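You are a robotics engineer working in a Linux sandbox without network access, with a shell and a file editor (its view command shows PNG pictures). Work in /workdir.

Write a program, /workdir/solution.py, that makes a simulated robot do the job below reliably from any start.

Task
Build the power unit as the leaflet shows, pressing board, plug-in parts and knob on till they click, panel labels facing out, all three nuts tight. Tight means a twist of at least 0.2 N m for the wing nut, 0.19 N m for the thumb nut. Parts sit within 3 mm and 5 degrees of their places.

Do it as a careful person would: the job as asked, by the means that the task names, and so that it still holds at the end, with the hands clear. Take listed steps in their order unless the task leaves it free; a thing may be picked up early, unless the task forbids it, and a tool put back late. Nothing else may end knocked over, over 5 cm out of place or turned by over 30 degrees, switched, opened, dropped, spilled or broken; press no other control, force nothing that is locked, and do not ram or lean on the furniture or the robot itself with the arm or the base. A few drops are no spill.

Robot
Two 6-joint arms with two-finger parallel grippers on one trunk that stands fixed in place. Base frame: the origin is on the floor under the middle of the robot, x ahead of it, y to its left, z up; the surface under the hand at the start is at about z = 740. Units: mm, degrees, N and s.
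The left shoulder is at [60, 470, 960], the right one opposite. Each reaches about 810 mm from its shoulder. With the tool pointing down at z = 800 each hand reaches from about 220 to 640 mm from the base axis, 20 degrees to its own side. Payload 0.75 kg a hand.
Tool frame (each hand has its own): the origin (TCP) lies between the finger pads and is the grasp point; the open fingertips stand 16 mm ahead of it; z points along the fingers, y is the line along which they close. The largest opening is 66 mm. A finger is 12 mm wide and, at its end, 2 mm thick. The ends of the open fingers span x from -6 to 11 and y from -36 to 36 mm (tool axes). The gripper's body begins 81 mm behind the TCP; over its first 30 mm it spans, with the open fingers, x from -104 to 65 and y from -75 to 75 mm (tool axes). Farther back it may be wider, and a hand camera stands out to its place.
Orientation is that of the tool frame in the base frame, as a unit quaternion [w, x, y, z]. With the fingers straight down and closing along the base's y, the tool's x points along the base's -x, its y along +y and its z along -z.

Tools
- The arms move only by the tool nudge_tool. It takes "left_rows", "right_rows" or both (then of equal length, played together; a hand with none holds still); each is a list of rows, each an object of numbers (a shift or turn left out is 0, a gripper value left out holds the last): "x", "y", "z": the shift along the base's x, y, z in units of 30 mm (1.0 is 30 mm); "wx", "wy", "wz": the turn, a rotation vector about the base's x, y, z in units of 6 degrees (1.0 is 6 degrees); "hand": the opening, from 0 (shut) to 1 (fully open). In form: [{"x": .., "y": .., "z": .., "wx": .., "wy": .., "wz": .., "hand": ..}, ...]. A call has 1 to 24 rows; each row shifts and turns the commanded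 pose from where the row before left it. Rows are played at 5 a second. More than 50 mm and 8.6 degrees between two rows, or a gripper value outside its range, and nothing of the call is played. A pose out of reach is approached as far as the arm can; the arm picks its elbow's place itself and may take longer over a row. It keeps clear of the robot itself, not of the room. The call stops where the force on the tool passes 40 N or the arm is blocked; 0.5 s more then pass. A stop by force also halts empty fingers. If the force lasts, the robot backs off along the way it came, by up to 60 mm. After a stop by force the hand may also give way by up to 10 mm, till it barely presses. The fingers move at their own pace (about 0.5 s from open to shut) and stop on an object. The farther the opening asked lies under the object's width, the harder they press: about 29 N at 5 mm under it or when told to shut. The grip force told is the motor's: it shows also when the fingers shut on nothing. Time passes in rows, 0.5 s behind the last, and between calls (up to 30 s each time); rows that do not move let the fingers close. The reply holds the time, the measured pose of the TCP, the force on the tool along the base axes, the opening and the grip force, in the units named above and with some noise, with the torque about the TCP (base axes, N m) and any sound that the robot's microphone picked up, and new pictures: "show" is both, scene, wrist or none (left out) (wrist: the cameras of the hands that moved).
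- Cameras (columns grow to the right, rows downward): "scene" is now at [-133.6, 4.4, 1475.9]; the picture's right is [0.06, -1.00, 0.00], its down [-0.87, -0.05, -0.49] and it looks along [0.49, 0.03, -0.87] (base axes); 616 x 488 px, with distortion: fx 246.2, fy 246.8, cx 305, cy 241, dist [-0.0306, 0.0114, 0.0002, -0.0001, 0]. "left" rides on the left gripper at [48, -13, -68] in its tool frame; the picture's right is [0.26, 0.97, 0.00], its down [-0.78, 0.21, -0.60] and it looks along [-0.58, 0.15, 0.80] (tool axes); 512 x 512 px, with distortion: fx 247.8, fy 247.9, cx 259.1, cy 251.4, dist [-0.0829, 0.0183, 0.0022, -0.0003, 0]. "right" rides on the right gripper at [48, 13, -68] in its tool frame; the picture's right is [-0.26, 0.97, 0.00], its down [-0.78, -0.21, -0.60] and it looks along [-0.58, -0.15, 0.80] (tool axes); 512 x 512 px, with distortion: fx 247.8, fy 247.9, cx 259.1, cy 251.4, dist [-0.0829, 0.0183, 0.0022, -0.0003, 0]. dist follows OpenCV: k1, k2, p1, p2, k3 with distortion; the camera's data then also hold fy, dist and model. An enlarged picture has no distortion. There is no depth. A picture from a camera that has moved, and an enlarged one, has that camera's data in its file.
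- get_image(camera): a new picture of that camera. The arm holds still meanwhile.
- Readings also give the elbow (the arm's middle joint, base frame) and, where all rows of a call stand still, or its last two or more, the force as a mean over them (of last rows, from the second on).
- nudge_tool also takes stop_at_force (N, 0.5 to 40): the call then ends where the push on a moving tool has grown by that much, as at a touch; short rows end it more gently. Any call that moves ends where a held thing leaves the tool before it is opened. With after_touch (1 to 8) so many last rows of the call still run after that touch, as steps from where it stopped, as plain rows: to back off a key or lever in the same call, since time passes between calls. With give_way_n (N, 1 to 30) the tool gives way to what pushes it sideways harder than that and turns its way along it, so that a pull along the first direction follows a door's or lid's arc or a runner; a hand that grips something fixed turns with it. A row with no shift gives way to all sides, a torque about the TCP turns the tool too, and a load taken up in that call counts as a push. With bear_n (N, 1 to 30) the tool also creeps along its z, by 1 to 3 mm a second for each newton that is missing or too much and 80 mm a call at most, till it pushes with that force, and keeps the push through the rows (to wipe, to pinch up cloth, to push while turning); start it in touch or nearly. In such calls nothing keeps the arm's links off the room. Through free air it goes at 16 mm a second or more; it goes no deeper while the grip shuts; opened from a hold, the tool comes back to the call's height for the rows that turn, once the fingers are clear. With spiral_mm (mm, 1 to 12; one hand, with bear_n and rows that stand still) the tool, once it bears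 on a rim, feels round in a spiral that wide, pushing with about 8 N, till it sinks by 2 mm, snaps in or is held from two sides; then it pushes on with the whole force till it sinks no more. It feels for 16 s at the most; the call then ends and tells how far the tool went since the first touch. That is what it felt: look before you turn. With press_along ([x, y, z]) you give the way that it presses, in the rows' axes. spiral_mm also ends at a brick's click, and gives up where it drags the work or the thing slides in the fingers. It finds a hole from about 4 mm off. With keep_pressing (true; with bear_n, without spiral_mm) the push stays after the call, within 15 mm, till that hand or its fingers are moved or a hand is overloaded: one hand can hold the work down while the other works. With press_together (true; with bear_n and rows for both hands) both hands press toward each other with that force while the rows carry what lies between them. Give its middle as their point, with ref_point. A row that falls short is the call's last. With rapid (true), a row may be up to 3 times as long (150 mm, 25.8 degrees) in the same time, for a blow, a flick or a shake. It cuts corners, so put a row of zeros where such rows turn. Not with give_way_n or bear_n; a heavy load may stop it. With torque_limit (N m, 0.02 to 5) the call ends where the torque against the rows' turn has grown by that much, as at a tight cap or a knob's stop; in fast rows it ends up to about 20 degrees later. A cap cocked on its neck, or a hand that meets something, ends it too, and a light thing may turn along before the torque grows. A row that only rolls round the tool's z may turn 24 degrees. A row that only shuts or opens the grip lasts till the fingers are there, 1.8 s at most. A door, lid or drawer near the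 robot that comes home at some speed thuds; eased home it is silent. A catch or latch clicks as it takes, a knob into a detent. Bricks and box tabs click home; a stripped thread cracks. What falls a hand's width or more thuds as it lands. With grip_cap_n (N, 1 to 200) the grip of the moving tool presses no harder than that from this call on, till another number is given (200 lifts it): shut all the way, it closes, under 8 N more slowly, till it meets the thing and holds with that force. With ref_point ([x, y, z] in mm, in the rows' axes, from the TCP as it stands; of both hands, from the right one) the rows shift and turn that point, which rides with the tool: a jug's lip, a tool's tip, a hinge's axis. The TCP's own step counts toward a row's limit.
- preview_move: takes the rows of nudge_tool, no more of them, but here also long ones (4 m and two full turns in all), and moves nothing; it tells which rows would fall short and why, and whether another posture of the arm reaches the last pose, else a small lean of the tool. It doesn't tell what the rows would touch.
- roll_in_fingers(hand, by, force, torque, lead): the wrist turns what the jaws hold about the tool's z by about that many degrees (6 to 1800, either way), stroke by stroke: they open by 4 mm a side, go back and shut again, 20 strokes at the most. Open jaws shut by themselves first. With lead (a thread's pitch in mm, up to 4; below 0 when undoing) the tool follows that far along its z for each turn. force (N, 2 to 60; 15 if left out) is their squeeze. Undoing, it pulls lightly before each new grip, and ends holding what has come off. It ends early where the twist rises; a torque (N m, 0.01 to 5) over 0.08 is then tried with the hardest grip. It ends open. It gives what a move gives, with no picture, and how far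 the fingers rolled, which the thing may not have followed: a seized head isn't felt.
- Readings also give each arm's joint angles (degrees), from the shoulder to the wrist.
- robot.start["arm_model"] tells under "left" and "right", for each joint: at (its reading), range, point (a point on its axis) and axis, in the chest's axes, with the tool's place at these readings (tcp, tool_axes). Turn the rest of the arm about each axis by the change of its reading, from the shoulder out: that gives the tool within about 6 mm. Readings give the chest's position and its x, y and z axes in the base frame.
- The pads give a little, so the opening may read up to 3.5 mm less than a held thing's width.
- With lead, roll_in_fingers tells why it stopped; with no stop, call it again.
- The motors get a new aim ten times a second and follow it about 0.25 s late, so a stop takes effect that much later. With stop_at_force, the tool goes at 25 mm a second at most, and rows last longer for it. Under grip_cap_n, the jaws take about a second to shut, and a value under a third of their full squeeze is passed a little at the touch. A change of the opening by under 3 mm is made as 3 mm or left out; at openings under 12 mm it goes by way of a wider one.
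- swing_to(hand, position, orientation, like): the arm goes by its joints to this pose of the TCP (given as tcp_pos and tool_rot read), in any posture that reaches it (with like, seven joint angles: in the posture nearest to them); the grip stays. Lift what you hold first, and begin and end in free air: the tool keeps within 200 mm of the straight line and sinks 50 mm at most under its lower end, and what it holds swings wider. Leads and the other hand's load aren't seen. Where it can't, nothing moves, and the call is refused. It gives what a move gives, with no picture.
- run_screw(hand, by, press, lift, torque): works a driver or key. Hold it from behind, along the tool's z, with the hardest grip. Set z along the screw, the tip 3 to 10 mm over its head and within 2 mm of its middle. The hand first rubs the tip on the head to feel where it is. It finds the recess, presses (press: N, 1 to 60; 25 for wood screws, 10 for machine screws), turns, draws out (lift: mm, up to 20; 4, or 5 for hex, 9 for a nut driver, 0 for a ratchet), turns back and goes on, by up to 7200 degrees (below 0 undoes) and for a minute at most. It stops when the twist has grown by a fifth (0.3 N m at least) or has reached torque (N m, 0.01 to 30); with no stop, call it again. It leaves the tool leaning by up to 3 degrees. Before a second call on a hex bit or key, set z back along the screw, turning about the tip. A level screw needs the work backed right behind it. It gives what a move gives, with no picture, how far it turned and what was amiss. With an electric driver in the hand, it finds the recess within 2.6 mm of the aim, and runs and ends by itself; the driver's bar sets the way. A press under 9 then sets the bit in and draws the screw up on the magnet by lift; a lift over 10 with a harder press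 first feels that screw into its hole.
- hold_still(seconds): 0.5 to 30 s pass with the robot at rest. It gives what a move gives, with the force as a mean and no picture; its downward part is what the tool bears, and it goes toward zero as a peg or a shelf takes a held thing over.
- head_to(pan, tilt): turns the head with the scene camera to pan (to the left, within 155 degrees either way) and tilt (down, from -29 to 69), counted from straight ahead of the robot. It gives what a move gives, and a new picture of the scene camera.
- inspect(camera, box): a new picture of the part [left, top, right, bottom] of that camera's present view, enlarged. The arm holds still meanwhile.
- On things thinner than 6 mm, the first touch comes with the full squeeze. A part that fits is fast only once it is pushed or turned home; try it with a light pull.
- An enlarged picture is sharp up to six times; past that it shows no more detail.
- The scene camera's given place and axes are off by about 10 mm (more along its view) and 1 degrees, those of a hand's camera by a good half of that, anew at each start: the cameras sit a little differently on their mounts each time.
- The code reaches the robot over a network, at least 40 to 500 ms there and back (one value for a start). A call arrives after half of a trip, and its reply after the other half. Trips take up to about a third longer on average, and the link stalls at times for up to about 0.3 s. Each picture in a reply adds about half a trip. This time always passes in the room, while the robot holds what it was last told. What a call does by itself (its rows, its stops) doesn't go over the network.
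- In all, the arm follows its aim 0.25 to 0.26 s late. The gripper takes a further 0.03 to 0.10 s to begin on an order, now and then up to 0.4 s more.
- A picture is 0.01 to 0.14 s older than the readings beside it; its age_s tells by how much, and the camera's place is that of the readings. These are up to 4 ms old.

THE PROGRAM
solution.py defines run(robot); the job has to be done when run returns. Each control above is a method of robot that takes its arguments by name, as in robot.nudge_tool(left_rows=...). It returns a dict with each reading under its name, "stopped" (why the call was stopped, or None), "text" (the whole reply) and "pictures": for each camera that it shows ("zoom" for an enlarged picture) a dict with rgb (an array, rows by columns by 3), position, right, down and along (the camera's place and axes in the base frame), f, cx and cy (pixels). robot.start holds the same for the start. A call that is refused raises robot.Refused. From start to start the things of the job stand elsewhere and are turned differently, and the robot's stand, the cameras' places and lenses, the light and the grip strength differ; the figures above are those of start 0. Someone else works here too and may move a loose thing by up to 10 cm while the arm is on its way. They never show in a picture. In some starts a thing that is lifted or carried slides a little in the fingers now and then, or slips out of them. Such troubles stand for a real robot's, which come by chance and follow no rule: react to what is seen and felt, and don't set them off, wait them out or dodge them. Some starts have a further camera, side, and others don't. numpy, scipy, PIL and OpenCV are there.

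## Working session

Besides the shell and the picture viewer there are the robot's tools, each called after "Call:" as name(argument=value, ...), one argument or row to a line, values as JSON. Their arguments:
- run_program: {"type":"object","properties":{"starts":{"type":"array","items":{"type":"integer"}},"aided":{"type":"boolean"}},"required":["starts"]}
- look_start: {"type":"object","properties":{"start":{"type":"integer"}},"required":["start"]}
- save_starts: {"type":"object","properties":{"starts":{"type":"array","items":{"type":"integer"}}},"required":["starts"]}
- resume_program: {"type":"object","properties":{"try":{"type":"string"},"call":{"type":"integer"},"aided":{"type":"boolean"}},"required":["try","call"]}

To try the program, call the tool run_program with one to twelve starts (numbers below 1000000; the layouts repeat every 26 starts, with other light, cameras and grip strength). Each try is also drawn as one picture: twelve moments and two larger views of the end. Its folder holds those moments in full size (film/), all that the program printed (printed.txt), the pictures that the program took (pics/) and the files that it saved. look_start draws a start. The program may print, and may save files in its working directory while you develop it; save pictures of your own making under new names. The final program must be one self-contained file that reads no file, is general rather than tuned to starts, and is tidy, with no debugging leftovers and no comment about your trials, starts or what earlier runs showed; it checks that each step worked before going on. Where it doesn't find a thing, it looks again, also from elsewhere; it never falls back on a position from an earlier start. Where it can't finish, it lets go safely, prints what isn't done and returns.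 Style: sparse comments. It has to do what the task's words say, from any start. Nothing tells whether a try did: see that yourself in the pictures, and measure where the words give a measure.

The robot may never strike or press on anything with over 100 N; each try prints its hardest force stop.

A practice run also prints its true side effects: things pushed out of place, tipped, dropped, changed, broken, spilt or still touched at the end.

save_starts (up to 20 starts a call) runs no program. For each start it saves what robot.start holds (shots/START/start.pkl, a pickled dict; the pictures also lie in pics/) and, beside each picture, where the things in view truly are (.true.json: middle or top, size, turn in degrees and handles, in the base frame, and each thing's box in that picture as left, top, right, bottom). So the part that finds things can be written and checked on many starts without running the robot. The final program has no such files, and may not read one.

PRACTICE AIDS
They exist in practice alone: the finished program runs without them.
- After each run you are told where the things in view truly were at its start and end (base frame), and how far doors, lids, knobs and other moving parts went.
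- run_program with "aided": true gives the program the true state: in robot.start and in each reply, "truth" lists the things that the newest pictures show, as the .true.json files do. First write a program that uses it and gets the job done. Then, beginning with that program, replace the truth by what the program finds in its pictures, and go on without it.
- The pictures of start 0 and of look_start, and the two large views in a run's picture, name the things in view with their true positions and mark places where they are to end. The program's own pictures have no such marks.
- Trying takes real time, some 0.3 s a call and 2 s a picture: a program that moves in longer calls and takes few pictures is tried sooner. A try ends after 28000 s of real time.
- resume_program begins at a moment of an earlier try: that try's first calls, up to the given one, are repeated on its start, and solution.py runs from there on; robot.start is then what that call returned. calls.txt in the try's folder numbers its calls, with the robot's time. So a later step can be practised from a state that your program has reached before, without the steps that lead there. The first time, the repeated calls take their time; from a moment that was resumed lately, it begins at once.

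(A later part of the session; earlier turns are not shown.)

```bash
cd /workdir && wc -l src/*.py && grep -n "def \|^class " src/m_build.py src/n_job.py && cat dev/full.sh
```

```text
   101 src/a_geom.py
   131 src/b_shape.py
   165 src/c_parts.py
   231 src/d_vision.py
   110 src/e_arm.py
   290 src/f_motion.py
   101 src/g_calibrate.py
   270 src/h_find.py
   239 src/i_things.py
   162 src/j_plan.py
   525 src/k_world.py
   335 src/m_build.py
   222 src/n_job.py
  2882 total
src/m_build.py:8:def slipping(twists, torque):
src/m_build.py:13:class Hands:
src/m_build.py:14:    def __init__(self, robot):
src/m_build.py:18:    def opening(self, T, width, relief, most):
src/m_build.py:23:    def hover(self, arm, T, relief, least, width=None):
src/m_build.py:29:    def take(self, arm, T, width, name, askew=0.0):
src/m_build.py:48:    def pick(self, thing, route):
src/m_build.py:76:    def lift(self, route):
src/m_build.py:87:    def check_load(self, doubt=0.0, thorough=False):
src/m_build.py:95:    def let_go(self, relief):
src/m_build.py:102:    def set_down(self, pose, relief, feel=True):
src/m_build.py:123:    def put_back(self, relief):
src/m_build.py:129:    def hand_over(self, along, lean):
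src/m_build.py:150:    def stand_in_rack(self):
src/m_build.py:170:    def look_ahead(self, thing, route):
src/m_build.py:177:    def carry(self, thing, route):
src/m_build.py:196:    def aim(self, site, local, relief):
src/m_build.py:202:        def seated():
src/m_build.py:229:    def feed(self, place, snug):
src/m_build.py:245:    def push(self, place, snug):
src/m_build.py:259:    def insert(self, site, local, relief):
src/m_build.py:268:    def press(self, arm, thing):
src/m_build.py:284:    def screw(self, nut, torque, before):
src/m_build.py:315:    def drag(self, arm, T, move):
src/n_job.py:8:class Job:
src/n_job.py:9:    def __init__(self, robot):
src/n_job.py:13:    def persist(self, step, *about):
src/n_job.py:23:    def recover(self):
src/n_job.py:41:    def refind(self, thing):
src/n_job.py:49:    def put_aside(self, things, footprint=np.zeros((0, 3))):
src/n_job.py:59:    def reconsider(self, thing):
src/n_job.py:67:    def stand_up(self, thing):
src/n_job.py:78:    def pull(self, pull):
src/n_job.py:84:    def get_ready(self, thing):
src/n_job.py:97:    def open_route(self, thing, site):
src/n_job.py:110:    def fetch(self, site, thing):
src/n_job.py:121:    def place(self, site, thing):
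src/n_job.py:139:    def settle(self, arm, site, thing, local):
src/n_job.py:156:    def misfit(self, arm, thing, host, local):
src/n_job.py:172:    def tighten(self, site, nut):
src/n_job.py:188:    def build(self, site):
src/n_job.py:200:    def work(self):
src/n_job.py:207:    def retire(self):
src/n_job.py:213:def run(robot):
#!/bin/bash
# the real program with logging, self-contained
cd /workdir
{ cat src/*.py; echo; echo "import glob,pickle,json,sys,time"; cat dev/vis.py; sed -n '5,$p' dev/env.py; sed -n '3,$p' dev/harness.py; cat <<EOT
TRIES=14;real=run
def run(robot):
  try: real(Spy(robot));log('ALL OVER')
  except Exception: log(traceback.format_exc());print('CRASH')
EOT
} > solution.py
```

```bash
cd /workdir && cat src/m_build.py
```

```text
# ---------------------------------------------------------------- handling parts

AIM_SHIFTS = np.array([(0, 0, 0), (0, 0, 0), (-1.2, 0, 0), (1.2, 0, 0), (0, 1.2, 0), (0, -1.2, 0), (-2.4, 0, 0), (2.4, 0, 0)])


def slipping(twists, torque):
    """Whether the fingers have begun to slide round a nut that is tight."""
    return max(twists) > max(torque + 0.02, twists[-1] + 0.07) or sum(twist > torque - 0.02 for twist in twists) > 10


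class Hands:
    def __init__(self, robot):
        self.arms = [Arm(robot, side) for side in SHOULDERS]
        self.world, self.load, self.shifts = World(self.arms), None, cycle(AIM_SHIFTS)

    def opening(self, T, width, relief, most):
        """The widest opening that leaves the fingers clear of the neighbours."""
        return next((min(width + room, OPENING) for room in range(most, 5, -2)
                     if relief.pinch(T, min(width + room, OPENING), True) < 0), width + 5)

    def hover(self, arm, T, relief, least, width=None):
        points = self.load.hull if self.load else np.zeros((0, 3))
        height = max(least, relief.lift(apply(T, np.vstack([hand_at(width or arm.width), points]))) + 12)
        self.world.make_way(arm)
        arm.travel(arm.aloft(T, height, 3.5), relief, width, points)

    def take(self, arm, T, width, name, askew=0.0):
        """Comes down from the hover to T and grips; what is met askew by this angle may stay so."""
        arm.slide(arm.aloft(T, arm.tool[2, 3] - T[2, 3] - 6, 1.5))
        arm.poise(T, PAD, 0.6)
        for most in (14, 6):
            if 1.8 < arm.tool[2, 3] - T[2, 3] < most:
                arm.close_in(T, PAD)
        if width == PANEL_HEIGHT:
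            arm.sink([2] * 4)
        log("at", offset(T, arm.tool) * U)  #D
        if arm.tool[2, 3] > T[2, 3] + 3:
            arm.kin.shunned.append(T)
            raise Trouble(f"the fingers do not get down round the {name}")
        arm.grip(0)
        log("grip", arm.width, arm.reply[arm.side + "_grasp_force"])  #D
        if arm.width < 0.35 * width - 0.5 or not -4.7 < arm.width - width < 3.1 + 15 * askew:
            arm.grip(width + 10)
            raise Trouble(f"a poor grip on the {name}")

    def pick(self, thing, route):
        world = self.world
        for _ in range(4):
            cost, arm, approach, grasp, width = route.pick(thing.pose)
            if arm is None:
                raise Trouble(f"no way to grip the {thing.name} and bring it there")
            planned = thing.pose @ approach
            log("== pick", thing.name, cost, arm.side, width, np.arccos(-planned[2, 2] * 0.9999) / DEG)  #D
            self.hover(arm, planned, world.relief(), 35, self.opening(planned, width, route.relief, thing.kind.room))
            if not world.sight(arm, thing, thing.kind.prior, 10):
                thing.lost = True
                raise Trouble(f"the {thing.name} is not where it was")
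            if not thing.told:
                raise Trouble(f"the {thing.name} lies differently")
            if (abs(offset(planned, thing.pose @ approach)) < np.repeat((14, 12 * DEG), 3)).all():
                break
        else:
            raise Trouble(f"the {thing.name} is seen somewhere else each time")
        try:
            self.take(arm, thing.pose @ approach, width, thing.name, norm(offset(approach, grasp)[3:]))
        except Trouble:
            thing.misses += 1
            if thing.misses % 3 == 0:
                thing.lost = thing.fallen = True
            raise
        self.load = Load(arm, thing, grasp, width)
        self.lift(route)

    def lift(self, route):
        arm, thing = self.load.arm, self.load.thing
        low = arm.tool[2, 3]
        arm.rise(max(route.relief.lift(apply(thing.pose, thing.kind.hull), True), 0) + 18, 8)
        if arm.tool[2, 3] < low + 5:
            if self.world.at_its_place(thing):
                self.let_go(route.relief)
                raise Home(f"the {thing.name} sits fast")
            arm.rise(32, 8)
        self.check_load()

    def check_load(self, doubt=0.0, thorough=False):
        """Feels and looks that the part is in the fingers; a panel that is held by its faces takes a thorough check to see."""
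        load = self.load
        if load.held and load.width < 3 and thorough:
            self.world.sight_panel(load)
        if not load.held or load.width > 3 and not self.world.sight_held(load, doubt):
            raise Trouble(f"the {load.thing.name} has slipped")

    def let_go(self, relief):
        load, arm = self.load, self.load.arm
        arm.relax()
        load.thing.pose, self.load = arm.tool @ load.pose, None
        arm.grip(self.opening(arm.tool, max(load.width, arm.width), relief, min(load.thing.kind.room - 5, 14)))
        arm.rise(36, 10)

    def set_down(self, pose, relief, feel=True):
        load, arm = self.load, self.load.arm
        self.hover(arm, pose @ inv(load.pose), relief, 32)
        if not load.held:
            raise Trouble(f"the {load.thing.name} has slipped")
        load.thing.lost = not self.world.sight_held(load)
        T = pose @ inv(load.pose)
        with suppress(Stopped):
            if load.seen:
                arm.poise(raised(T, -2), PAD, 0)
            for most in (2.3, 3.5):
                if arm.tool[2, 3] > T[2, 3] + 1.5:
                    arm.sink([2.5] * (18 if feel else int((arm.tool[2, 3] - T[2, 3]) / 2.5 + 0.5)), most)
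        log("down", offset(T, arm.tool) * U)  #D
        if load.seen and arm.tool[2, 3] > T[2, 3] + 11:
            self.world.free[cells_of(apply(pose, load.thing.kind.hull))] = False
            raise Trouble(f"something is in the way of the {load.thing.name}")
        load.thing.lost |= arm.tool[2, 3] > T[2, 3] + 5
        self.let_go(relief)
        load.thing.pose = pose

    def put_back(self, relief):
        """Sets the load down where it was taken, however it lies in the fingers by now."""
        thing, pose = self.load.thing, self.load.source @ self.load.pose
        self.set_down(raised(pose, max(relief.lift(apply(pose, thing.kind.hull), True), 0) + 4), relief)
        thing.lost = thing.fallen = True

    def hand_over(self, along, lean):
        """Passes a panel to the other hand, which takes its upper edge this far from the middle, and leaning away."""
        load, thing, giver, relief = self.load, self.load.thing, self.load.arm, self.world.relief(self.load.thing)
        taker, away = self.world.other_arm(giver), rz(np.pi * (apply(inv(load.pose), -60 * UP)[0] > 0))
        grasp = away @ shift(along, 0, 42) @ ry(lean * DEG) @ DOWN @ shift(-PAD)
        self.world.make_way(giver)
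        giver.travel(self.world.meeting(load, grasp) @ inv(load.pose), relief, None, load.hull)
        self.check_load()
        thing.pose = giver.tool @ load.pose
        taker.travel(thing.pose @ grasp @ shift(0, 0, -70), relief, 30)
        taker.slide(thing.pose @ grasp, 8)
        taker.grip(0)
        log("handed", offset(thing.pose @ grasp, taker.tool) * U, taker.width, giver.width, taker.q / DEG, giver.q / DEG)  #D
        taken = Load(taker, thing, grasp, 2)
        self.load, leaving = (taken, load) if taken.held else (load, taken)
        leaving.arm.grip(leaving.width + 28)
        leaving.arm.slide(leaving.arm.tool @ shift(0, 0, -70), 8)
        self.world.make_way(self.load.arm)
        if self.load is load:
            raise Trouble(f"the other hand has missed the {thing.name}")

    def stand_in_rack(self):
        """Stands the held panel in the rack, which also turns it straight in the fingers."""
        thing, rack = self.load.thing, self.world.named("rack")
        arm, relief = self.world.nearest_arm(rack.middle), self.world.relief(thing)
        while self.load.width == PANEL_HEIGHT or self.load.arm is not arm:
            self.hand_over(*((55, 40) if self.load.arm is arm else (40, 10)))
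        load = self.load
        slot = min(rack.pose @ STOCK["rack"][0][1] @ KINDS[thing.name].twins, key=lambda T: arm.kin.strain(T @ load.grasp))
        self.hover(arm, slot @ load.grasp, relief, 70)
        self.check_load(thorough=True)
        straight = shift(apply(inv(load.pose), PAD) - apply(load.grasp, PAD)) @ load.grasp
        droop = max(slot[2, 3] - apply(slot @ straight, load.hull)[:, 2].min(), 0)
        arm.poise(raised(slot @ straight, 16 + droop), PAD)
        arm.close_in(raised(slot @ straight, 16 + droop), PAD)
        load.pose = inv(straight)
        if not self.feed(slot, 5):
            raise Trouble(f"the {thing.name} does not go into the rack")
        self.let_go(relief)
        thing.lost = True

    def look_ahead(self, thing, route):
        """A large part hides the unit, so the arm that is to put it in looks at the unit beforehand."""
        if thing.name in LARGE:
            _, arm, _, grasp, width = route.pick(thing.pose)
            if arm and route.put(arm, grasp, width)[2]:
                self.world.check_unit(self.world.face(self.world.named("chassis").middle, 230, UP, [arm]))

    def carry(self, thing, route):
        """Takes a thing by the route's stops, till it is held fit for the goal, which is returned."""
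        for _ in range(6):
            if not self.load:
                self.look_ahead(thing, route)
                self.pick(thing, route)
            cost, pose, there = route.put(self.load.arm, inv(self.load.pose), self.load.width)
            log("put", cost, there, pose[:3, 3])  #D
            if not np.isfinite(cost):
                if "panel" not in thing.name:
                    self.put_back(route.relief)
                raise Trouble(f"no place for the {thing.name} as it is held")
            if there:
                return pose
            self.set_down(pose, route.relief)
            if not len(route.goals):
                return pose
        raise Trouble(f"the {thing.name} does not come to lie right in the hand")

    def aim(self, site, local, relief):
        """Holds the part over its site, ever anew and a little elsewhere. Yields its place as seen from there."""
        world, load, arm = self.world, self.load, self.load.arm
        host = world.named(site.host)
        marks = load.thing.kind.hull * (1, 1, 0) * (len(load.thing.kind.same) < YAWS and not site.torque)

        def seated():
            return host.pose @ local @ inv(load.pose)

        self.hover(arm, host.pose @ shift(site.shy) @ local @ inv(load.pose), relief, site.entry + 34)
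        for change in islice(self.shifts, 2 if site.part == "lid" else len(AIM_SHIFTS)):
            self.check_load(thorough=True)
            if load.thing.shape.radius < 70:
                world.check_unit(arm)
            else:
                world.sight_unit(arm, 8)
            swing = norm(offset(load.grasp, inv(load.pose))[3:])
            if slack(arm.kin.rough_joints(seated())) < -4 * DEG or "panel" in site.part and swing > 9 * DEG:
                raise Trouble(f"the {site.part} has turned in the fingers")
            aside = shift(seated()[:3, :3] @ change * (1, 1, 0) + (site.entry + 2) * UP)
            for again in range(3):
                arm.poise(aside @ seated(), load.pose[:3, 3])
                if not again:
                    self.check_load(doubt=0.1)
                    world.sight_unit(arm)
                arm.close_in(aside @ seated(), load.pose[:3, 3])
                log("at", offset(aside @ seated() @ load.pose, arm.tool @ load.pose) * U)  #D
                if arm.miss(aside @ seated(), apply(load.pose, marks)) < 0.7 + 0.2 * again:
                    break
            yield host.pose @ local
            arm.slide(arm.aloft(seated(), site.entry + 34, 3), 8)
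        raise Trouble(f"the {site.part} does not go in")

    def feed(self, place, snug):
        """Lowers the part towards its place, feeling its way; True if less than `snug` is left."""
        load, arm = self.load, self.load.arm
        for entered in range(12):
            long = max(load.height_over(place) - 16, 0)
            arm.sink([3, 3, 3, *[long / (long // 12 + 1)] * int(np.ceil(long / 12)), 3, 3, 3, 3, 3], 5.5 if entered else 2.3)
            before = load.height_over(place)
            log("sunk", offset(place, arm.tool @ load.pose) * U)  #D
            if before < snug:
                return True
            arm.jiggle(min(2 * DEG, 1.5 / load.thing.shape.radius))
            log("wiggled", offset(place, arm.tool @ load.pose) * U)  #D
            if load.height_over(place) > before - 1.2:
                break
        return load.height_over(place) < snug

    def push(self, place, snug):
        """Pushes the held part in; False if that only tips it."""
        load, arm = self.load, self.load.arm
        for force in (8, 14, 20, 26):
            if not arm.clicked:
                arm.shove(force)
                log("push", force, offset(place, arm.tool @ load.pose) * U, np.array(arm.reply[arm.side + "_ft_force"]))  #D
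            if not arm.clicked:
                self.check_load()
                if norm(offset(place, arm.tool @ load.pose)[3:5]) > 5 * DEG or load.height_over(place) > snug + 1.5:
                    arm.relax()
                    return False
        return True

    def insert(self, site, local, relief):
        """Puts the held part into its site and lets go."""
        self.load.arm.heard = ""
        for k, place in enumerate(self.aim(site, local, relief)):
            snug = site.snug + 0.12 * k
            if self.feed(place, snug) and (not site.clicks or self.push(place, snug)) or self.load.arm.clicked:
                break
        self.let_go(relief)

    def press(self, arm, thing):
        """Presses on the part below with the fingertips, ever harder till it clicks."""
        top = apply(thing.pose, thing.kind.top)
        T = shift(top - apply(arm.tool, (PAD[0], 0, TIP))) @ arm.tool
        arm.slide(arm.aloft(T, 34, 2))
        arm.grip(6)
        arm.poise(T, PAD, 0.5)
        arm.sink([3] * 5)
        for force in (12, 18, 24, 29, 34):
            if not arm.clicked:
                arm.shove(force)
                log("press", force, offset(T, arm.tool) * U, np.array(arm.reply[arm.side + "_ft_force"]))  #D
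        arm.relax()
        arm.rise(25, 10)
        arm.grip(50)

    def screw(self, nut, torque, before):
        """Gives the nut one stroke, and returns the twists that were felt; `before` is the last one so far."""
        (width, upright), axis, chassis = NUT_GRIPS[nut.name], nut.pose[:3, 3], self.world.named("chassis")
        arm, relief = self.world.nearest_arm(axis), self.world.relief(nut)
        T = max(plumb(nut.pose) @ nut.kind.same @ upright,
                key=lambda T: len(arm.stroke(about(axis, rz(12 * DEG)) @ T, axis, relief)))
        self.hover(arm, T, relief, 33, 44)
        if not any(self.world.sight(arm, nut, spread(search / 2, 1, 1, 30), search) for search in (6, 20)):
            chassis.lost = True
            raise Missing(f"the {nut.name} is not seen on its thread")
        log("nut", (inv(chassis.pose) @ nut.pose)[:3, 3])  #D
        T = min(plumb(nut.pose) @ nut.kind.same @ upright, key=lambda T: norm(offset(arm.tool, T)[3:]))
        if norm(offset(arm.tool, T)[3:]) > 12 * DEG or arm.miss(T, PAD) > 14:
            return []
        arm.grip(width + 14)
        self.take(arm, T, width, nut.name)
        held, path = inv(arm.tool) @ nut.pose, arm.stroke(arm.tool, nut.pose[:3, 3], relief)[1:]
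        twists, firm = [min(before, 0.15)], arm.width - 1.2
        while len(path) and arm.width > firm and twists[-1] < torque + 0.08 and not slipping(twists, torque):
            rows, path = np.split(path, [1 if max(twists[-3:]) > 0.12 or twists[-1] > 0.08 else 4])
            try:
                twists.append(arm.twist(rows, twists[-1]))
            except Stopped:
                break
            log("twist", twists[-1], arm.width)  #D
        arm.relax()
        nut.pose = shift(*(nut.pose - arm.tool @ held)[:2, 3], 0) @ arm.tool @ held
        arm.grip(width + 14)
        arm.rise(30, 10)
        return twists[1:]

    def drag(self, arm, T, move):
        """Pulls the unit along by the stud that the hand grips at T, just as hard as it takes."""
        chassis, way, force = self.world.named("chassis"), unit(move), 3.0
        local = inv(chassis.pose) @ T
        self.hover(arm, T, self.world.relief(), 40, 26)
        self.world.check_unit(arm)
        self.take(arm, chassis.pose @ local, 6, "stud")
        start, done, chassis.lost = arm.tool, 0.0, True
        for _ in range(70):
            before, ahead = arm.tool, shift(way * (done + 4)) @ start
            arm.play([arm.kin.joints(ahead)], push=[np.r_[force * way + (ahead - before)[:3, 3] * (0.15, 0.15, 0), 0, 0, 0]])
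            step = (apply(arm.tool, PAD) - apply(before, PAD)) * (1, 1, 0)
            done, force = done + step @ way, np.clip(force + 0.25 * np.clip(6 - step @ way, -6, 5), 1.5, 24)
            chassis.pose = dragged(chassis.pose, apply(local, PAD), unit(step), norm(step))[-1]
            log("drag", done, force, offset(shift(way * done) @ start, arm.tool) * U, arm.width)  #D
            if done > norm(move) - 4:
                break
        arm.relax()
        arm.grip(26)
        arm.rise(60, 12)
        chassis.lost = not self.world.sight_unit(arm, 25)
```

```bash
cd /workdir && cat src/e_arm.py src/f_motion.py
```

```text
# ---------------------------------------------------------------- the arms' geometry

SHOULDERS = {"left": np.array([60.0, 470.0, 960.0]), "right": np.array([60.0, -470.0, 960.0])}
MOUNTS = {"left": shift(47.52, -12.33, -68.22) @ turn((-0.54383, -0.41802, 1.26411)),
          "right": shift(48.38, 12.69, -67.25) @ turn((-0.4474, -0.58219, 1.7591))}
AXES = (2, 1, 1, 2, 1, 2)
LINKS = np.array([(0, 0, 0), (59.55, 0, 300), (0, 0, 200), (0, 0, 100), (0, 0, 104.75), (0, 0, 95)])
UPPER_ARM, FOREARM, HAND = norm(LINKS[1]), 300.0, 199.75
CRANK = np.arctan2(LINKS[1, 0], LINKS[1, 2])
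LOWEST = np.array([-165, -55, 30, -115, 12, -166]) * DEG
HIGHEST = np.array([165, 68.5, 145, 115, 118, 166]) * DEG
WEIGHTS = np.array([0, 7.8, 3.2, 4.1, 1.1, 8.3])
CENTRES = np.array([(0, 0, 0), (21, 0, 226), (0, 0, 106), (0, 7, 51), (-11, 0, 47), (-18, 0, 6)])


def chain(base, q):
    """The frames of the six joints and of the tool."""
    frames, T = [], base
    for axis, angle, link in zip(AXES, q, LINKS):
        frames.append(T @ turn(np.eye(3)[axis] * angle))
        T = frames[-1] @ shift(link)
    return np.array(frames + [T])


def jacobian(frames, point):
    axes = frames[np.arange(6), :3, AXES]
    return np.c_[np.cross(axes, point - frames[:6, :3, 3]), axes].T


def gravity(frames):
    """Torque of the arm's weight on each joint, N mm."""
    return sum(-w * jacobian(frames, apply(frames[i], c))[2] * (np.arange(6) <= i)
               for i, (w, c) in enumerate(zip(WEIGHTS, CENTRES)) if w)


def joints_for(T):
    """Joint angles for tool poses given from the shoulder; out of reach, the elbow is nearly straight."""
    R = T[..., :3, :3]
    x, y, z = np.moveaxis(T[..., :3, 3] - HAND * R[..., 2], -1, 0)
    waist, r = np.arctan2(y, x), np.hypot(x, y)
    bend = np.arccos(np.clip((r * r + z * z - UPPER_ARM ** 2 - FOREARM ** 2) / (2 * UPPER_ARM * FOREARM), -1, 0.985))
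    lean = np.arctan2(r, z) - np.arctan2(FOREARM * np.sin(bend), UPPER_ARM + FOREARM * np.cos(bend))
    cw, sw = np.cos(waist)[..., None], np.sin(waist)[..., None]
    cp, sp = np.cos(lean + bend)[..., None], np.sin(lean + bend)[..., None]
    out, side = cw * R[..., 0, :] + sw * R[..., 1, :], cw * R[..., 1, :] - sw * R[..., 0, :]
    under, ahead = cp * out - sp * R[..., 2, :], sp * out + cp * R[..., 2, :]
    return np.stack([waist, lean - CRANK, bend + CRANK, np.arctan2(side[..., 2], under[..., 2]),
                     np.arccos(np.clip(ahead[..., 2], -1, 1)), np.arctan2(ahead[..., 1], -ahead[..., 0])], -1)


def slack(q):
    """The angle left to the nearest joint limit."""
    return np.minimum(q - LOWEST, HIGHEST - q).min(-1)


class Kinematics:
    """Where the tool and its camera truly are for given motor angles. The unknown errors are those of
    the shoulder's seat (6), the camera's mount (6), the joints' zeros (6), sag (6) and runout (12)."""

    SPREAD = np.r_[[2.5] * 3, [0.4 * DEG] * 3, [0.5] * 3, [0.3 * DEG] * 3, np.array([1, 1, 1, 3, 3, 3]) * DEG,
                   np.array([0.01, 0.08, 0.08, 0.2, 0.2, 0.5]) * DEG / 1000, [0.25 * DEG] * 12]

    def __init__(self, side):
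        self.shoulder, self.mount, self.errors = shift(SHOULDERS[side]), MOUNTS[side], np.zeros(len(self.SPREAD))
        self.shunned = []

    @property
    def base(self):
        return moved(self.shoulder, self.errors[:6])

    @property
    def eye(self):
        return moved(self.mount, self.errors[6:12])

    def causes(self, q):
        return np.array([np.ones(6), gravity(chain(self.shoulder, q)), np.sin(q), np.cos(q)])

    def bent(self, q):
        return (self.causes(q) * self.errors[12:].reshape(4, 6)).sum(0)

    def tool(self, q):
        return chain(self.base, q + self.bent(q))[-1]

    def rough_joints(self, T):
        return joints_for(inv(self.base) @ T) - self.errors[12:18]

    def joints(self, T):
        q = self.rough_joints(T)
        return q + self.errors[12:18] - self.bent(q)

    def strain(self, tools):
        """How awkward it is to come down on these poses; infinite out of reach, and higher where the arm has failed."""
        q, above = self.rough_joints(tools), self.rough_joints(raised(tools, 60))
        elbow, pitch = np.moveaxis(np.minimum(q, above)[..., (2, 4)], -1, 0) / DEG
        room = np.minimum(slack(q), slack(above)) / DEG
        cost = ((np.maximum(55 - elbow, 0) / 25) ** 3 + (np.maximum(35 - pitch, 0) / 30) ** 2
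                + np.maximum(6 - room, 0) / 20 + np.maximum(elbow - 120, 0) / 50 + 0.01 * q[..., 5] ** 2)
        for T in self.shunned:
            cost += np.exp(-(((tools - T)[..., :3, :] / (0.4, 0.4, 0.4, 50)) ** 2).sum((-1, -2)))
        return np.where(room > 0, cost, np.inf)

    def camera(self, q):
        """The camera's pose, and its motion per error."""
        frames = chain(self.base, q + self.bent(q))
        T = frames[-1] @ self.eye
        J, seat = jacobian(frames, T[:3, 3]), np.eye(6)
        seat[:3, 3:] = -skew(T[:3, 3] - frames[0, :3, 3])
        return T, np.hstack([seat, np.kron(np.eye(2), frames[-1, :3, :3]), *[J * c for c in self.causes(q)]])


# ---------------------------------------------------------------- moving an arm with soft, sticky joints

STIFFNESS = np.array([43, 265, 227, 78, 37, 10.4]) * 1000
SAG = np.array([0, 0.133, 0.11, 0, 0, 0]) * DEG / 1000
PLAY = np.array([0.13, 0.0, 0.38, 0.17, 0.15, 0.2]) * DEG
OPENING = 66.0
ROW_UNITS = np.repeat((30, 6 * DEG), 3)
DOWN = ry(np.pi)
CLEAR_SIGHT = unit(np.array([0, -0.4, 1]))
PARK = np.array([0, -20, 115, 0, 85, 0]) * DEG


class Trouble(Exception):
    """A step did not go as planned."""


class Stopped(Trouble):
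    """The robot ended a move early."""


class Missing(Trouble):
    """A part is gone from where it was put in."""


class Home(Trouble):
    """A part at its place holds against a light pull."""


class Arm:
    def __init__(self, robot, side):
        self.robot, self.side, self.shoulder = robot, side, shift(SHOULDERS[side])
        self.heard, self.twists = "", []
        self.lens, self.bench_tint, self.balance = None, None, np.ones(3, np.float32)
        self.note(robot.start)
        self.kin = Kinematics(side)
        self.aim = self.q + self.lead(self.q, 0)
        ahead = apply(inv(self.nominal(self.q) @ MOUNTS[side]), robot.start["pictures"][side]["position"])[2]
        self.stated_mount = MOUNTS[side] @ shift(0, 0, ahead)

    def nominal(self, q):
        return chain(self.shoulder, q)[-1]

    def note(self, reply):
        q = np.delete(reply[self.side + "_joint angles"], 2) * DEG
        q[[0, 3, 5]] *= -1 if self.side == "left" else 1
        frames = chain(self.shoulder, q)
        J = jacobian(frames, frames[-1, :3, 3])[:3]
        miss = reply[self.side + "_tcp_pos"] - frames[-1, :3, 3]
        self.reply, self.q = reply, q + J.T @ np.linalg.solve(J @ J.T + 250 ** 2 * np.eye(3), miss)
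        self.width = reply[self.side + "_width"]
        self.listen(reply)

    def listen(self, reply):
        self.heard += "".join(line for line in reply["text"].splitlines() if line.startswith("heard"))
        return reply

    @property
    def tool(self):
        return self.kin.tool(self.q)

    @property
    def clicked(self):
        return "click" in self.heard or "snap" in self.heard

    @property
    def parked(self):
        return abs(self.q - PARK).max() < 5 * DEG

    @property
    def squeezing(self):
        return self.reply[self.side + "_grasp_force"] > 8

    @property
    def torque(self):
        return self.reply[self.side + "_wrist_torque"][2]

    def lead(self, q, way):
        """How far the aim lies ahead of joints that move this way."""
        torque = gravity(chain(self.shoulder, q))
        return way * (PLAY + (0, 0.1 * DEG / 1000 * max(torque[1], 2000), 0, 0, 0, 0)) - SAG * torque

    def leverage(self, q):
        """The motion of the pads per motion of the joints."""
        frames = chain(self.kin.base, q + self.kin.bent(q))
        return jacobian(frames, apply(frames[-1], PAD))

    def nudge(self, steps, width=None, **options):
        rows = [dict(zip(("x", "y", "z", "wx", "wy", "wz"), (step / ROW_UNITS).tolist())) for step in steps]
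        if width is not None:
            rows[0]["hand"] = float(np.clip(width / OPENING, 0, 1))
        for i in range(0, len(rows), 24):
            self.note(self.robot.nudge_tool(**{self.side + "_rows": rows[i:i + 24]}, **options))
            if self.reply["stopped"] or "out of reach" in self.reply["text"]:
                self.aim = self.q + self.lead(self.q, 0)
                self.kin.shunned += [] if "left the tool" in self.reply["text"] else [self.tool]
                raise Stopped(f"the {self.side} arm fell short ({self.reply['stopped'] or 'out of reach'})")

    def grip(self, width, **options):
        self.nudge(np.zeros((2, 6)), width, **options)

    def play(self, path, width=None, push=None, **options):
        """Leads the joints through the path, a row each; with `push`, against something, with a force and torque each."""
        steps, last, T = [], self.q, self.nominal(self.aim)
        rest = self.lead(last, 0)
        way = np.clip((self.aim - last - rest) / (self.lead(last, 1) - rest), -1, 1)
        if push is not None:
            way = np.sign(push[0] @ self.leverage(last)) * (0, push[0][2] != 0, 0, 0, 0, push[0][5] != 0)
        for i, q in enumerate(path):
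            way = np.clip(way + (q - last) / (0.03 * DEG), -1, 1)
            aim = q + self.lead(q, way) + (0 if push is None else push[i] @ self.leverage(q) / STIFFNESS)
            last, before, T = q, T, self.nominal(aim)
            step = offset(before, T)
            parts = int(max(norm(step[:3]) / 48, norm(step[3:]) / (8.5 * DEG))) + 1
            steps += [step / parts] * parts
        self.nudge(steps, width, **options)
        self.aim = self.q + self.lead(self.q, way) if push is None else aim

    def relax(self):
        self.play([self.q] * 2, push=np.zeros((2, 6)))

    def shove(self, force):
        """Presses down and eases off again in one call, so that no click falls between two calls."""
        self.play([self.q] * 8, push=np.outer([force] * 7 + [2], (0, 0, -1, 0, 0, 0)))

    def jiggle(self, twist):
        """Bears down lightly while it leans to all sides in turn, and twists to and fro."""
        pushes = [(1.5 * np.cos(a), 1.5 * np.sin(a), -3, 0, 0, 6000 * twist * np.sin(1.5 * a)) for a in np.arange(12) * 60 * DEG]
        self.play([self.q] * 13, push=np.array([*pushes, (0, 0, -2, 0, 0, 0)]))

    def stroke(self, T, axis, relief):
        """The joint path that turns the hand from T clockwise about the upright axis, as far as it goes."""
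        tools = np.array([about(axis, rz(-a * DEG)) @ T for a in range(0, 335, 5)])
        good = (slack(self.kin.rough_joints(tools)) > 0) & (relief.pinch(tools, 36, True) < 3)
        return np.array([self.kin.joints(T) for T in tools[:np.argmin(np.r_[good, False])]])

    def twist(self, path, before):
        """Turns on along the path, bearing down lightly. Returns the twist beyond that of free running, N m,
        as a mean of several readings if it is high or was so before."""
        self.play(path, push=[np.array([0, 0, -1.5, 0, 0, -1])] * len(path))
        self.twists.append(self.torque)
        readings, free = self.twists[-1:], np.median(self.twists)
        while len(readings) < 5 and max(np.mean(readings) - free, before) > 0.16:
            self.nudge(np.zeros((1, 6)))
            readings.append(self.torque)
            log("readings", np.array(readings) * 100, free)  #D
        return np.mean(readings) - free

    def take_up_play(self):
        """Brings the shoulder's aim to where that joint is about to sink."""
        before, play = self.aim, (self.q + self.lead(self.q, 0.8) - self.aim) * (0, 1, 0, 0, 0, 0)
        if play[1] > 0.25 * DEG:
            self.aim = before + play
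            log("play", play[1] / DEG)  #D
            self.nudge([offset(self.nominal(before), self.nominal(self.aim))])

    def creep(self, move, free=True):
        """Shifts the hand down without turning its aim, which it follows far more steadily."""
        before, frames = self.q, chain(self.shoulder, self.q)
        gain = self.leverage(self.q) @ np.linalg.inv(jacobian(frames, frames[-1, :3, 3]))
        step, rows = np.linalg.solve(gain[:3, :3], move), int(norm(move) / 4) + 1
        self.aim = joints_for(inv(self.shoulder) @ shift(step) @ self.nominal(self.aim))
        self.nudge([np.r_[step / rows, 0, 0, 0]] * rows)
        if free:
            way = np.sign(self.q - before) * (abs(self.q - before) > 0.15 * DEG)
            self.aim = self.q + np.clip(self.aim - self.q, *(self.lead(self.q, np.where(way, way, k)) for k in (-1, 1)))

    def paced(self, path, speed=40.0):
        """The dense joint path in rows of at most `speed` mm, easing in and out."""
        path = np.array(path)
        poses = [self.nominal(q) for q in path]
        steps = np.array([offset(a, b) for a, b in zip(poses, poses[1:])])
        length = np.r_[0, np.cumsum(np.maximum(norm(steps[:, :3], axis=1) / speed, norm(steps[:, 3:], axis=1) / (7.4 * DEG)))]
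        n = int(length[-1] + 1) + (length[-1] > 0.5)
        pace = np.minimum(np.minimum(np.arange(n), np.arange(n)[::-1]) + 0.5, 1)
        at = np.cumsum(pace) / pace.sum() * length[-1]
        return np.array([np.interp(at, length, joint) for joint in path.T]).T

    def follow(self, path, width=None, speed=40.0):
        self.play(self.paced(path, speed), width)

    def swing(self, q, width=None):
        self.follow(np.linspace(self.q, q, 20), width)

    def line(self, start, end, step):
        d = offset(start, end)
        n = int(max(norm(d[:3]) / step, norm(d[3:]) / (6 * DEG))) + 1
        return [self.kin.joints(moved(start, d * k / n)) for k in range(1, n + 1)]

    def slide(self, T, speed=12.0, width=None):
        self.play(self.line(self.tool, T, speed), width)

    def rise(self, height, speed=12.0):
        self.slide(raised(self.tool, height), speed)

    def miss(self, T, points):
        """How far sideways these points of the tool are from where T puts them."""
        return norm((apply(T, points) - apply(self.tool, points))[..., :2], axis=-1).max()

    def bearings(self, T):
        out = unit((T - self.shoulder)[:3, 3] * (1, 1, 0))
        return np.array([out, np.cross(UP, out), UP])

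    def aloft(self, T, height, reserve):
        return shift((reserve, reserve, height) @ self.bearings(T)) @ T

    def poise(self, T, point, slant=1.0):
        """Comes down over T on a slant, so that no joint has to turn back through its play."""
        if self.tool[2, 3] < T[2, 3] + 24:
            self.slide(self.aloft(T, 32, 3.5 * slant))
        self.slide(self.aloft(T, 17, 2.2 * slant), 8)
        self.close_in(self.aloft(T, 7, 0.7 * slant), point)

    def close_in(self, T, point):
        self.take_up_play()
        axes, radius = self.bearings(T), norm((T - self.shoulder)[:2, 3])
        out, side, up = axes @ (apply(T, point) - apply(self.tool, point))
        if -0.1 < side < 0.4:
            side = 0
        else:
            side += (np.sign(side) * PLAY[0] - self.aim[0] + self.q[0]) * radius * (0.8 if side > 0 else 0.5)
        self.creep((min(out, 0), side, min(up, 0)) @ axes)

    def sink(self, steps, most=2.3):
        """Goes straight down by these steps, till the hand is held up and has lately fallen `most` mm short."""
        short = 0.0
        self.take_up_play()
        for step in steps:
            height = self.tool[2, 3]
            self.creep(-step * UP, free=False)
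            short = max(0.7 * short + 0.9 * step - height + self.tool[2, 3], 0)
            if short > most:
                break

    def travel(self, T, relief, width=None, load=np.zeros((0, 3))):
        """Takes the hand and its load over everything to T."""
        points = np.vstack([hand_at(self.width), hand_at(width or 0), load])
        ends = np.array([self.q, self.kin.joints(T)])
        drawn_in = np.where((1, 0, 0, 0, 0, 1), ends, PARK)
        for straight, corners in ((True, ends), (False, ends), (False, [ends[0], *drawn_in, ends[1]])):
            way = [q for a, b in zip(corners, corners[1:])
                   for q in np.linspace(a, b, 3 + int((abs(b - a) * (30, 30, 25, 12, 12, 8)).max()))]
            poses = np.array([self.kin.tool(q) for q in way])
            if straight:
                poses[:, :3, 3] = np.linspace(poses[0, :3, 3], T[:3, 3], len(poses))
            lift = np.maximum(relief.lift(posed(poses, points)) + 16, 0)
            z = np.pad(poses[:, 2, 3] + np.minimum(lift, 170), 1)
            z = np.max([z[2:], z[1:-1], z[:-2]], 0)
            poses[:, 2, 3] = np.minimum(np.maximum.accumulate(z), np.maximum.accumulate(z[::-1])[::-1])
            path = np.array([self.q, *self.line(self.tool, poses[0], 15), *map(self.kin.joints, poses[1:]),
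                             *self.line(poses[-1], T, 15)])
            if lift.max() < 170 and slack(path).min() > -7 * DEG and abs(np.diff(path, axis=0)).max() < 25 * DEG:
                break
        path[:, 1] = np.minimum(path[:, 1], HIGHEST[1])
        if poses[0, 2, 3] > self.tool[2, 3] + 25:
            start = len(self.line(self.tool, poses[0], 15))
            self.follow(path[:start + 1], speed=25)
            path = np.vstack([self.q, path[start:]])
        self.follow(path, width, 30 if len(load) else 40)

    def watch(self, point):
        """Turns the camera to the point from near the shoulder."""
        postures = [np.r_[heading(point - self.shoulder[:3, 3]), np.array([-35, 120, 0, pitch, 0]) * DEG] for pitch in range(20, 90, 3)]
        self.swing(max(postures, key=lambda q: unit(apply(inv(self.kin.tool(q) @ self.kin.eye), point)) @ CLEAR_SIGHT))

    def close_view(self, points, margin):
        """An enlarged picture of these points and `margin` mm around them."""
        p = apply(inv(self.tool @ self.kin.eye), points)
        p[:, 2] = np.maximum(p[:, 2], 0.6 * norm(p[:, :2], axis=1))
        pixels = np.clip(cv2.projectPoints(p, 0 * UP, 0 * UP, *self.lens)[0][:, 0], 0, 512)
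        half = np.clip(np.ptp(pixels, axis=0).max() / 2 + margin * self.lens[0][0, 0] / p[:, 2].mean(), 50, 256)
        middle = np.clip((pixels.min(0) + pixels.max(0)) / 2, half, 512 - half)
        return self.picture([*(middle - half), *(middle + half)] if half < 215 else None)

    def picture(self, box=None):
        if box is None:
            picture = self.listen(self.robot.get_image(camera=self.side))["pictures"][self.side]
            self.lens = lens_of(picture)
        else:
            picture = self.listen(self.robot.inspect(camera=self.side, box=[int(b) for b in box]))["pictures"]["zoom"]
        view = View(picture)
        view.arm, view.width = self, self.width
        view.q = joints_for(inv(self.shoulder) @ view.read @ inv(self.stated_mount))
        return self.locate(view)

    def locate(self, view):
        view.tool = self.kin.tool(view.q)
        view.pose, view.hand = view.tool @ self.kin.eye, finger_bodies(view.tool, view.width)
        return view
```

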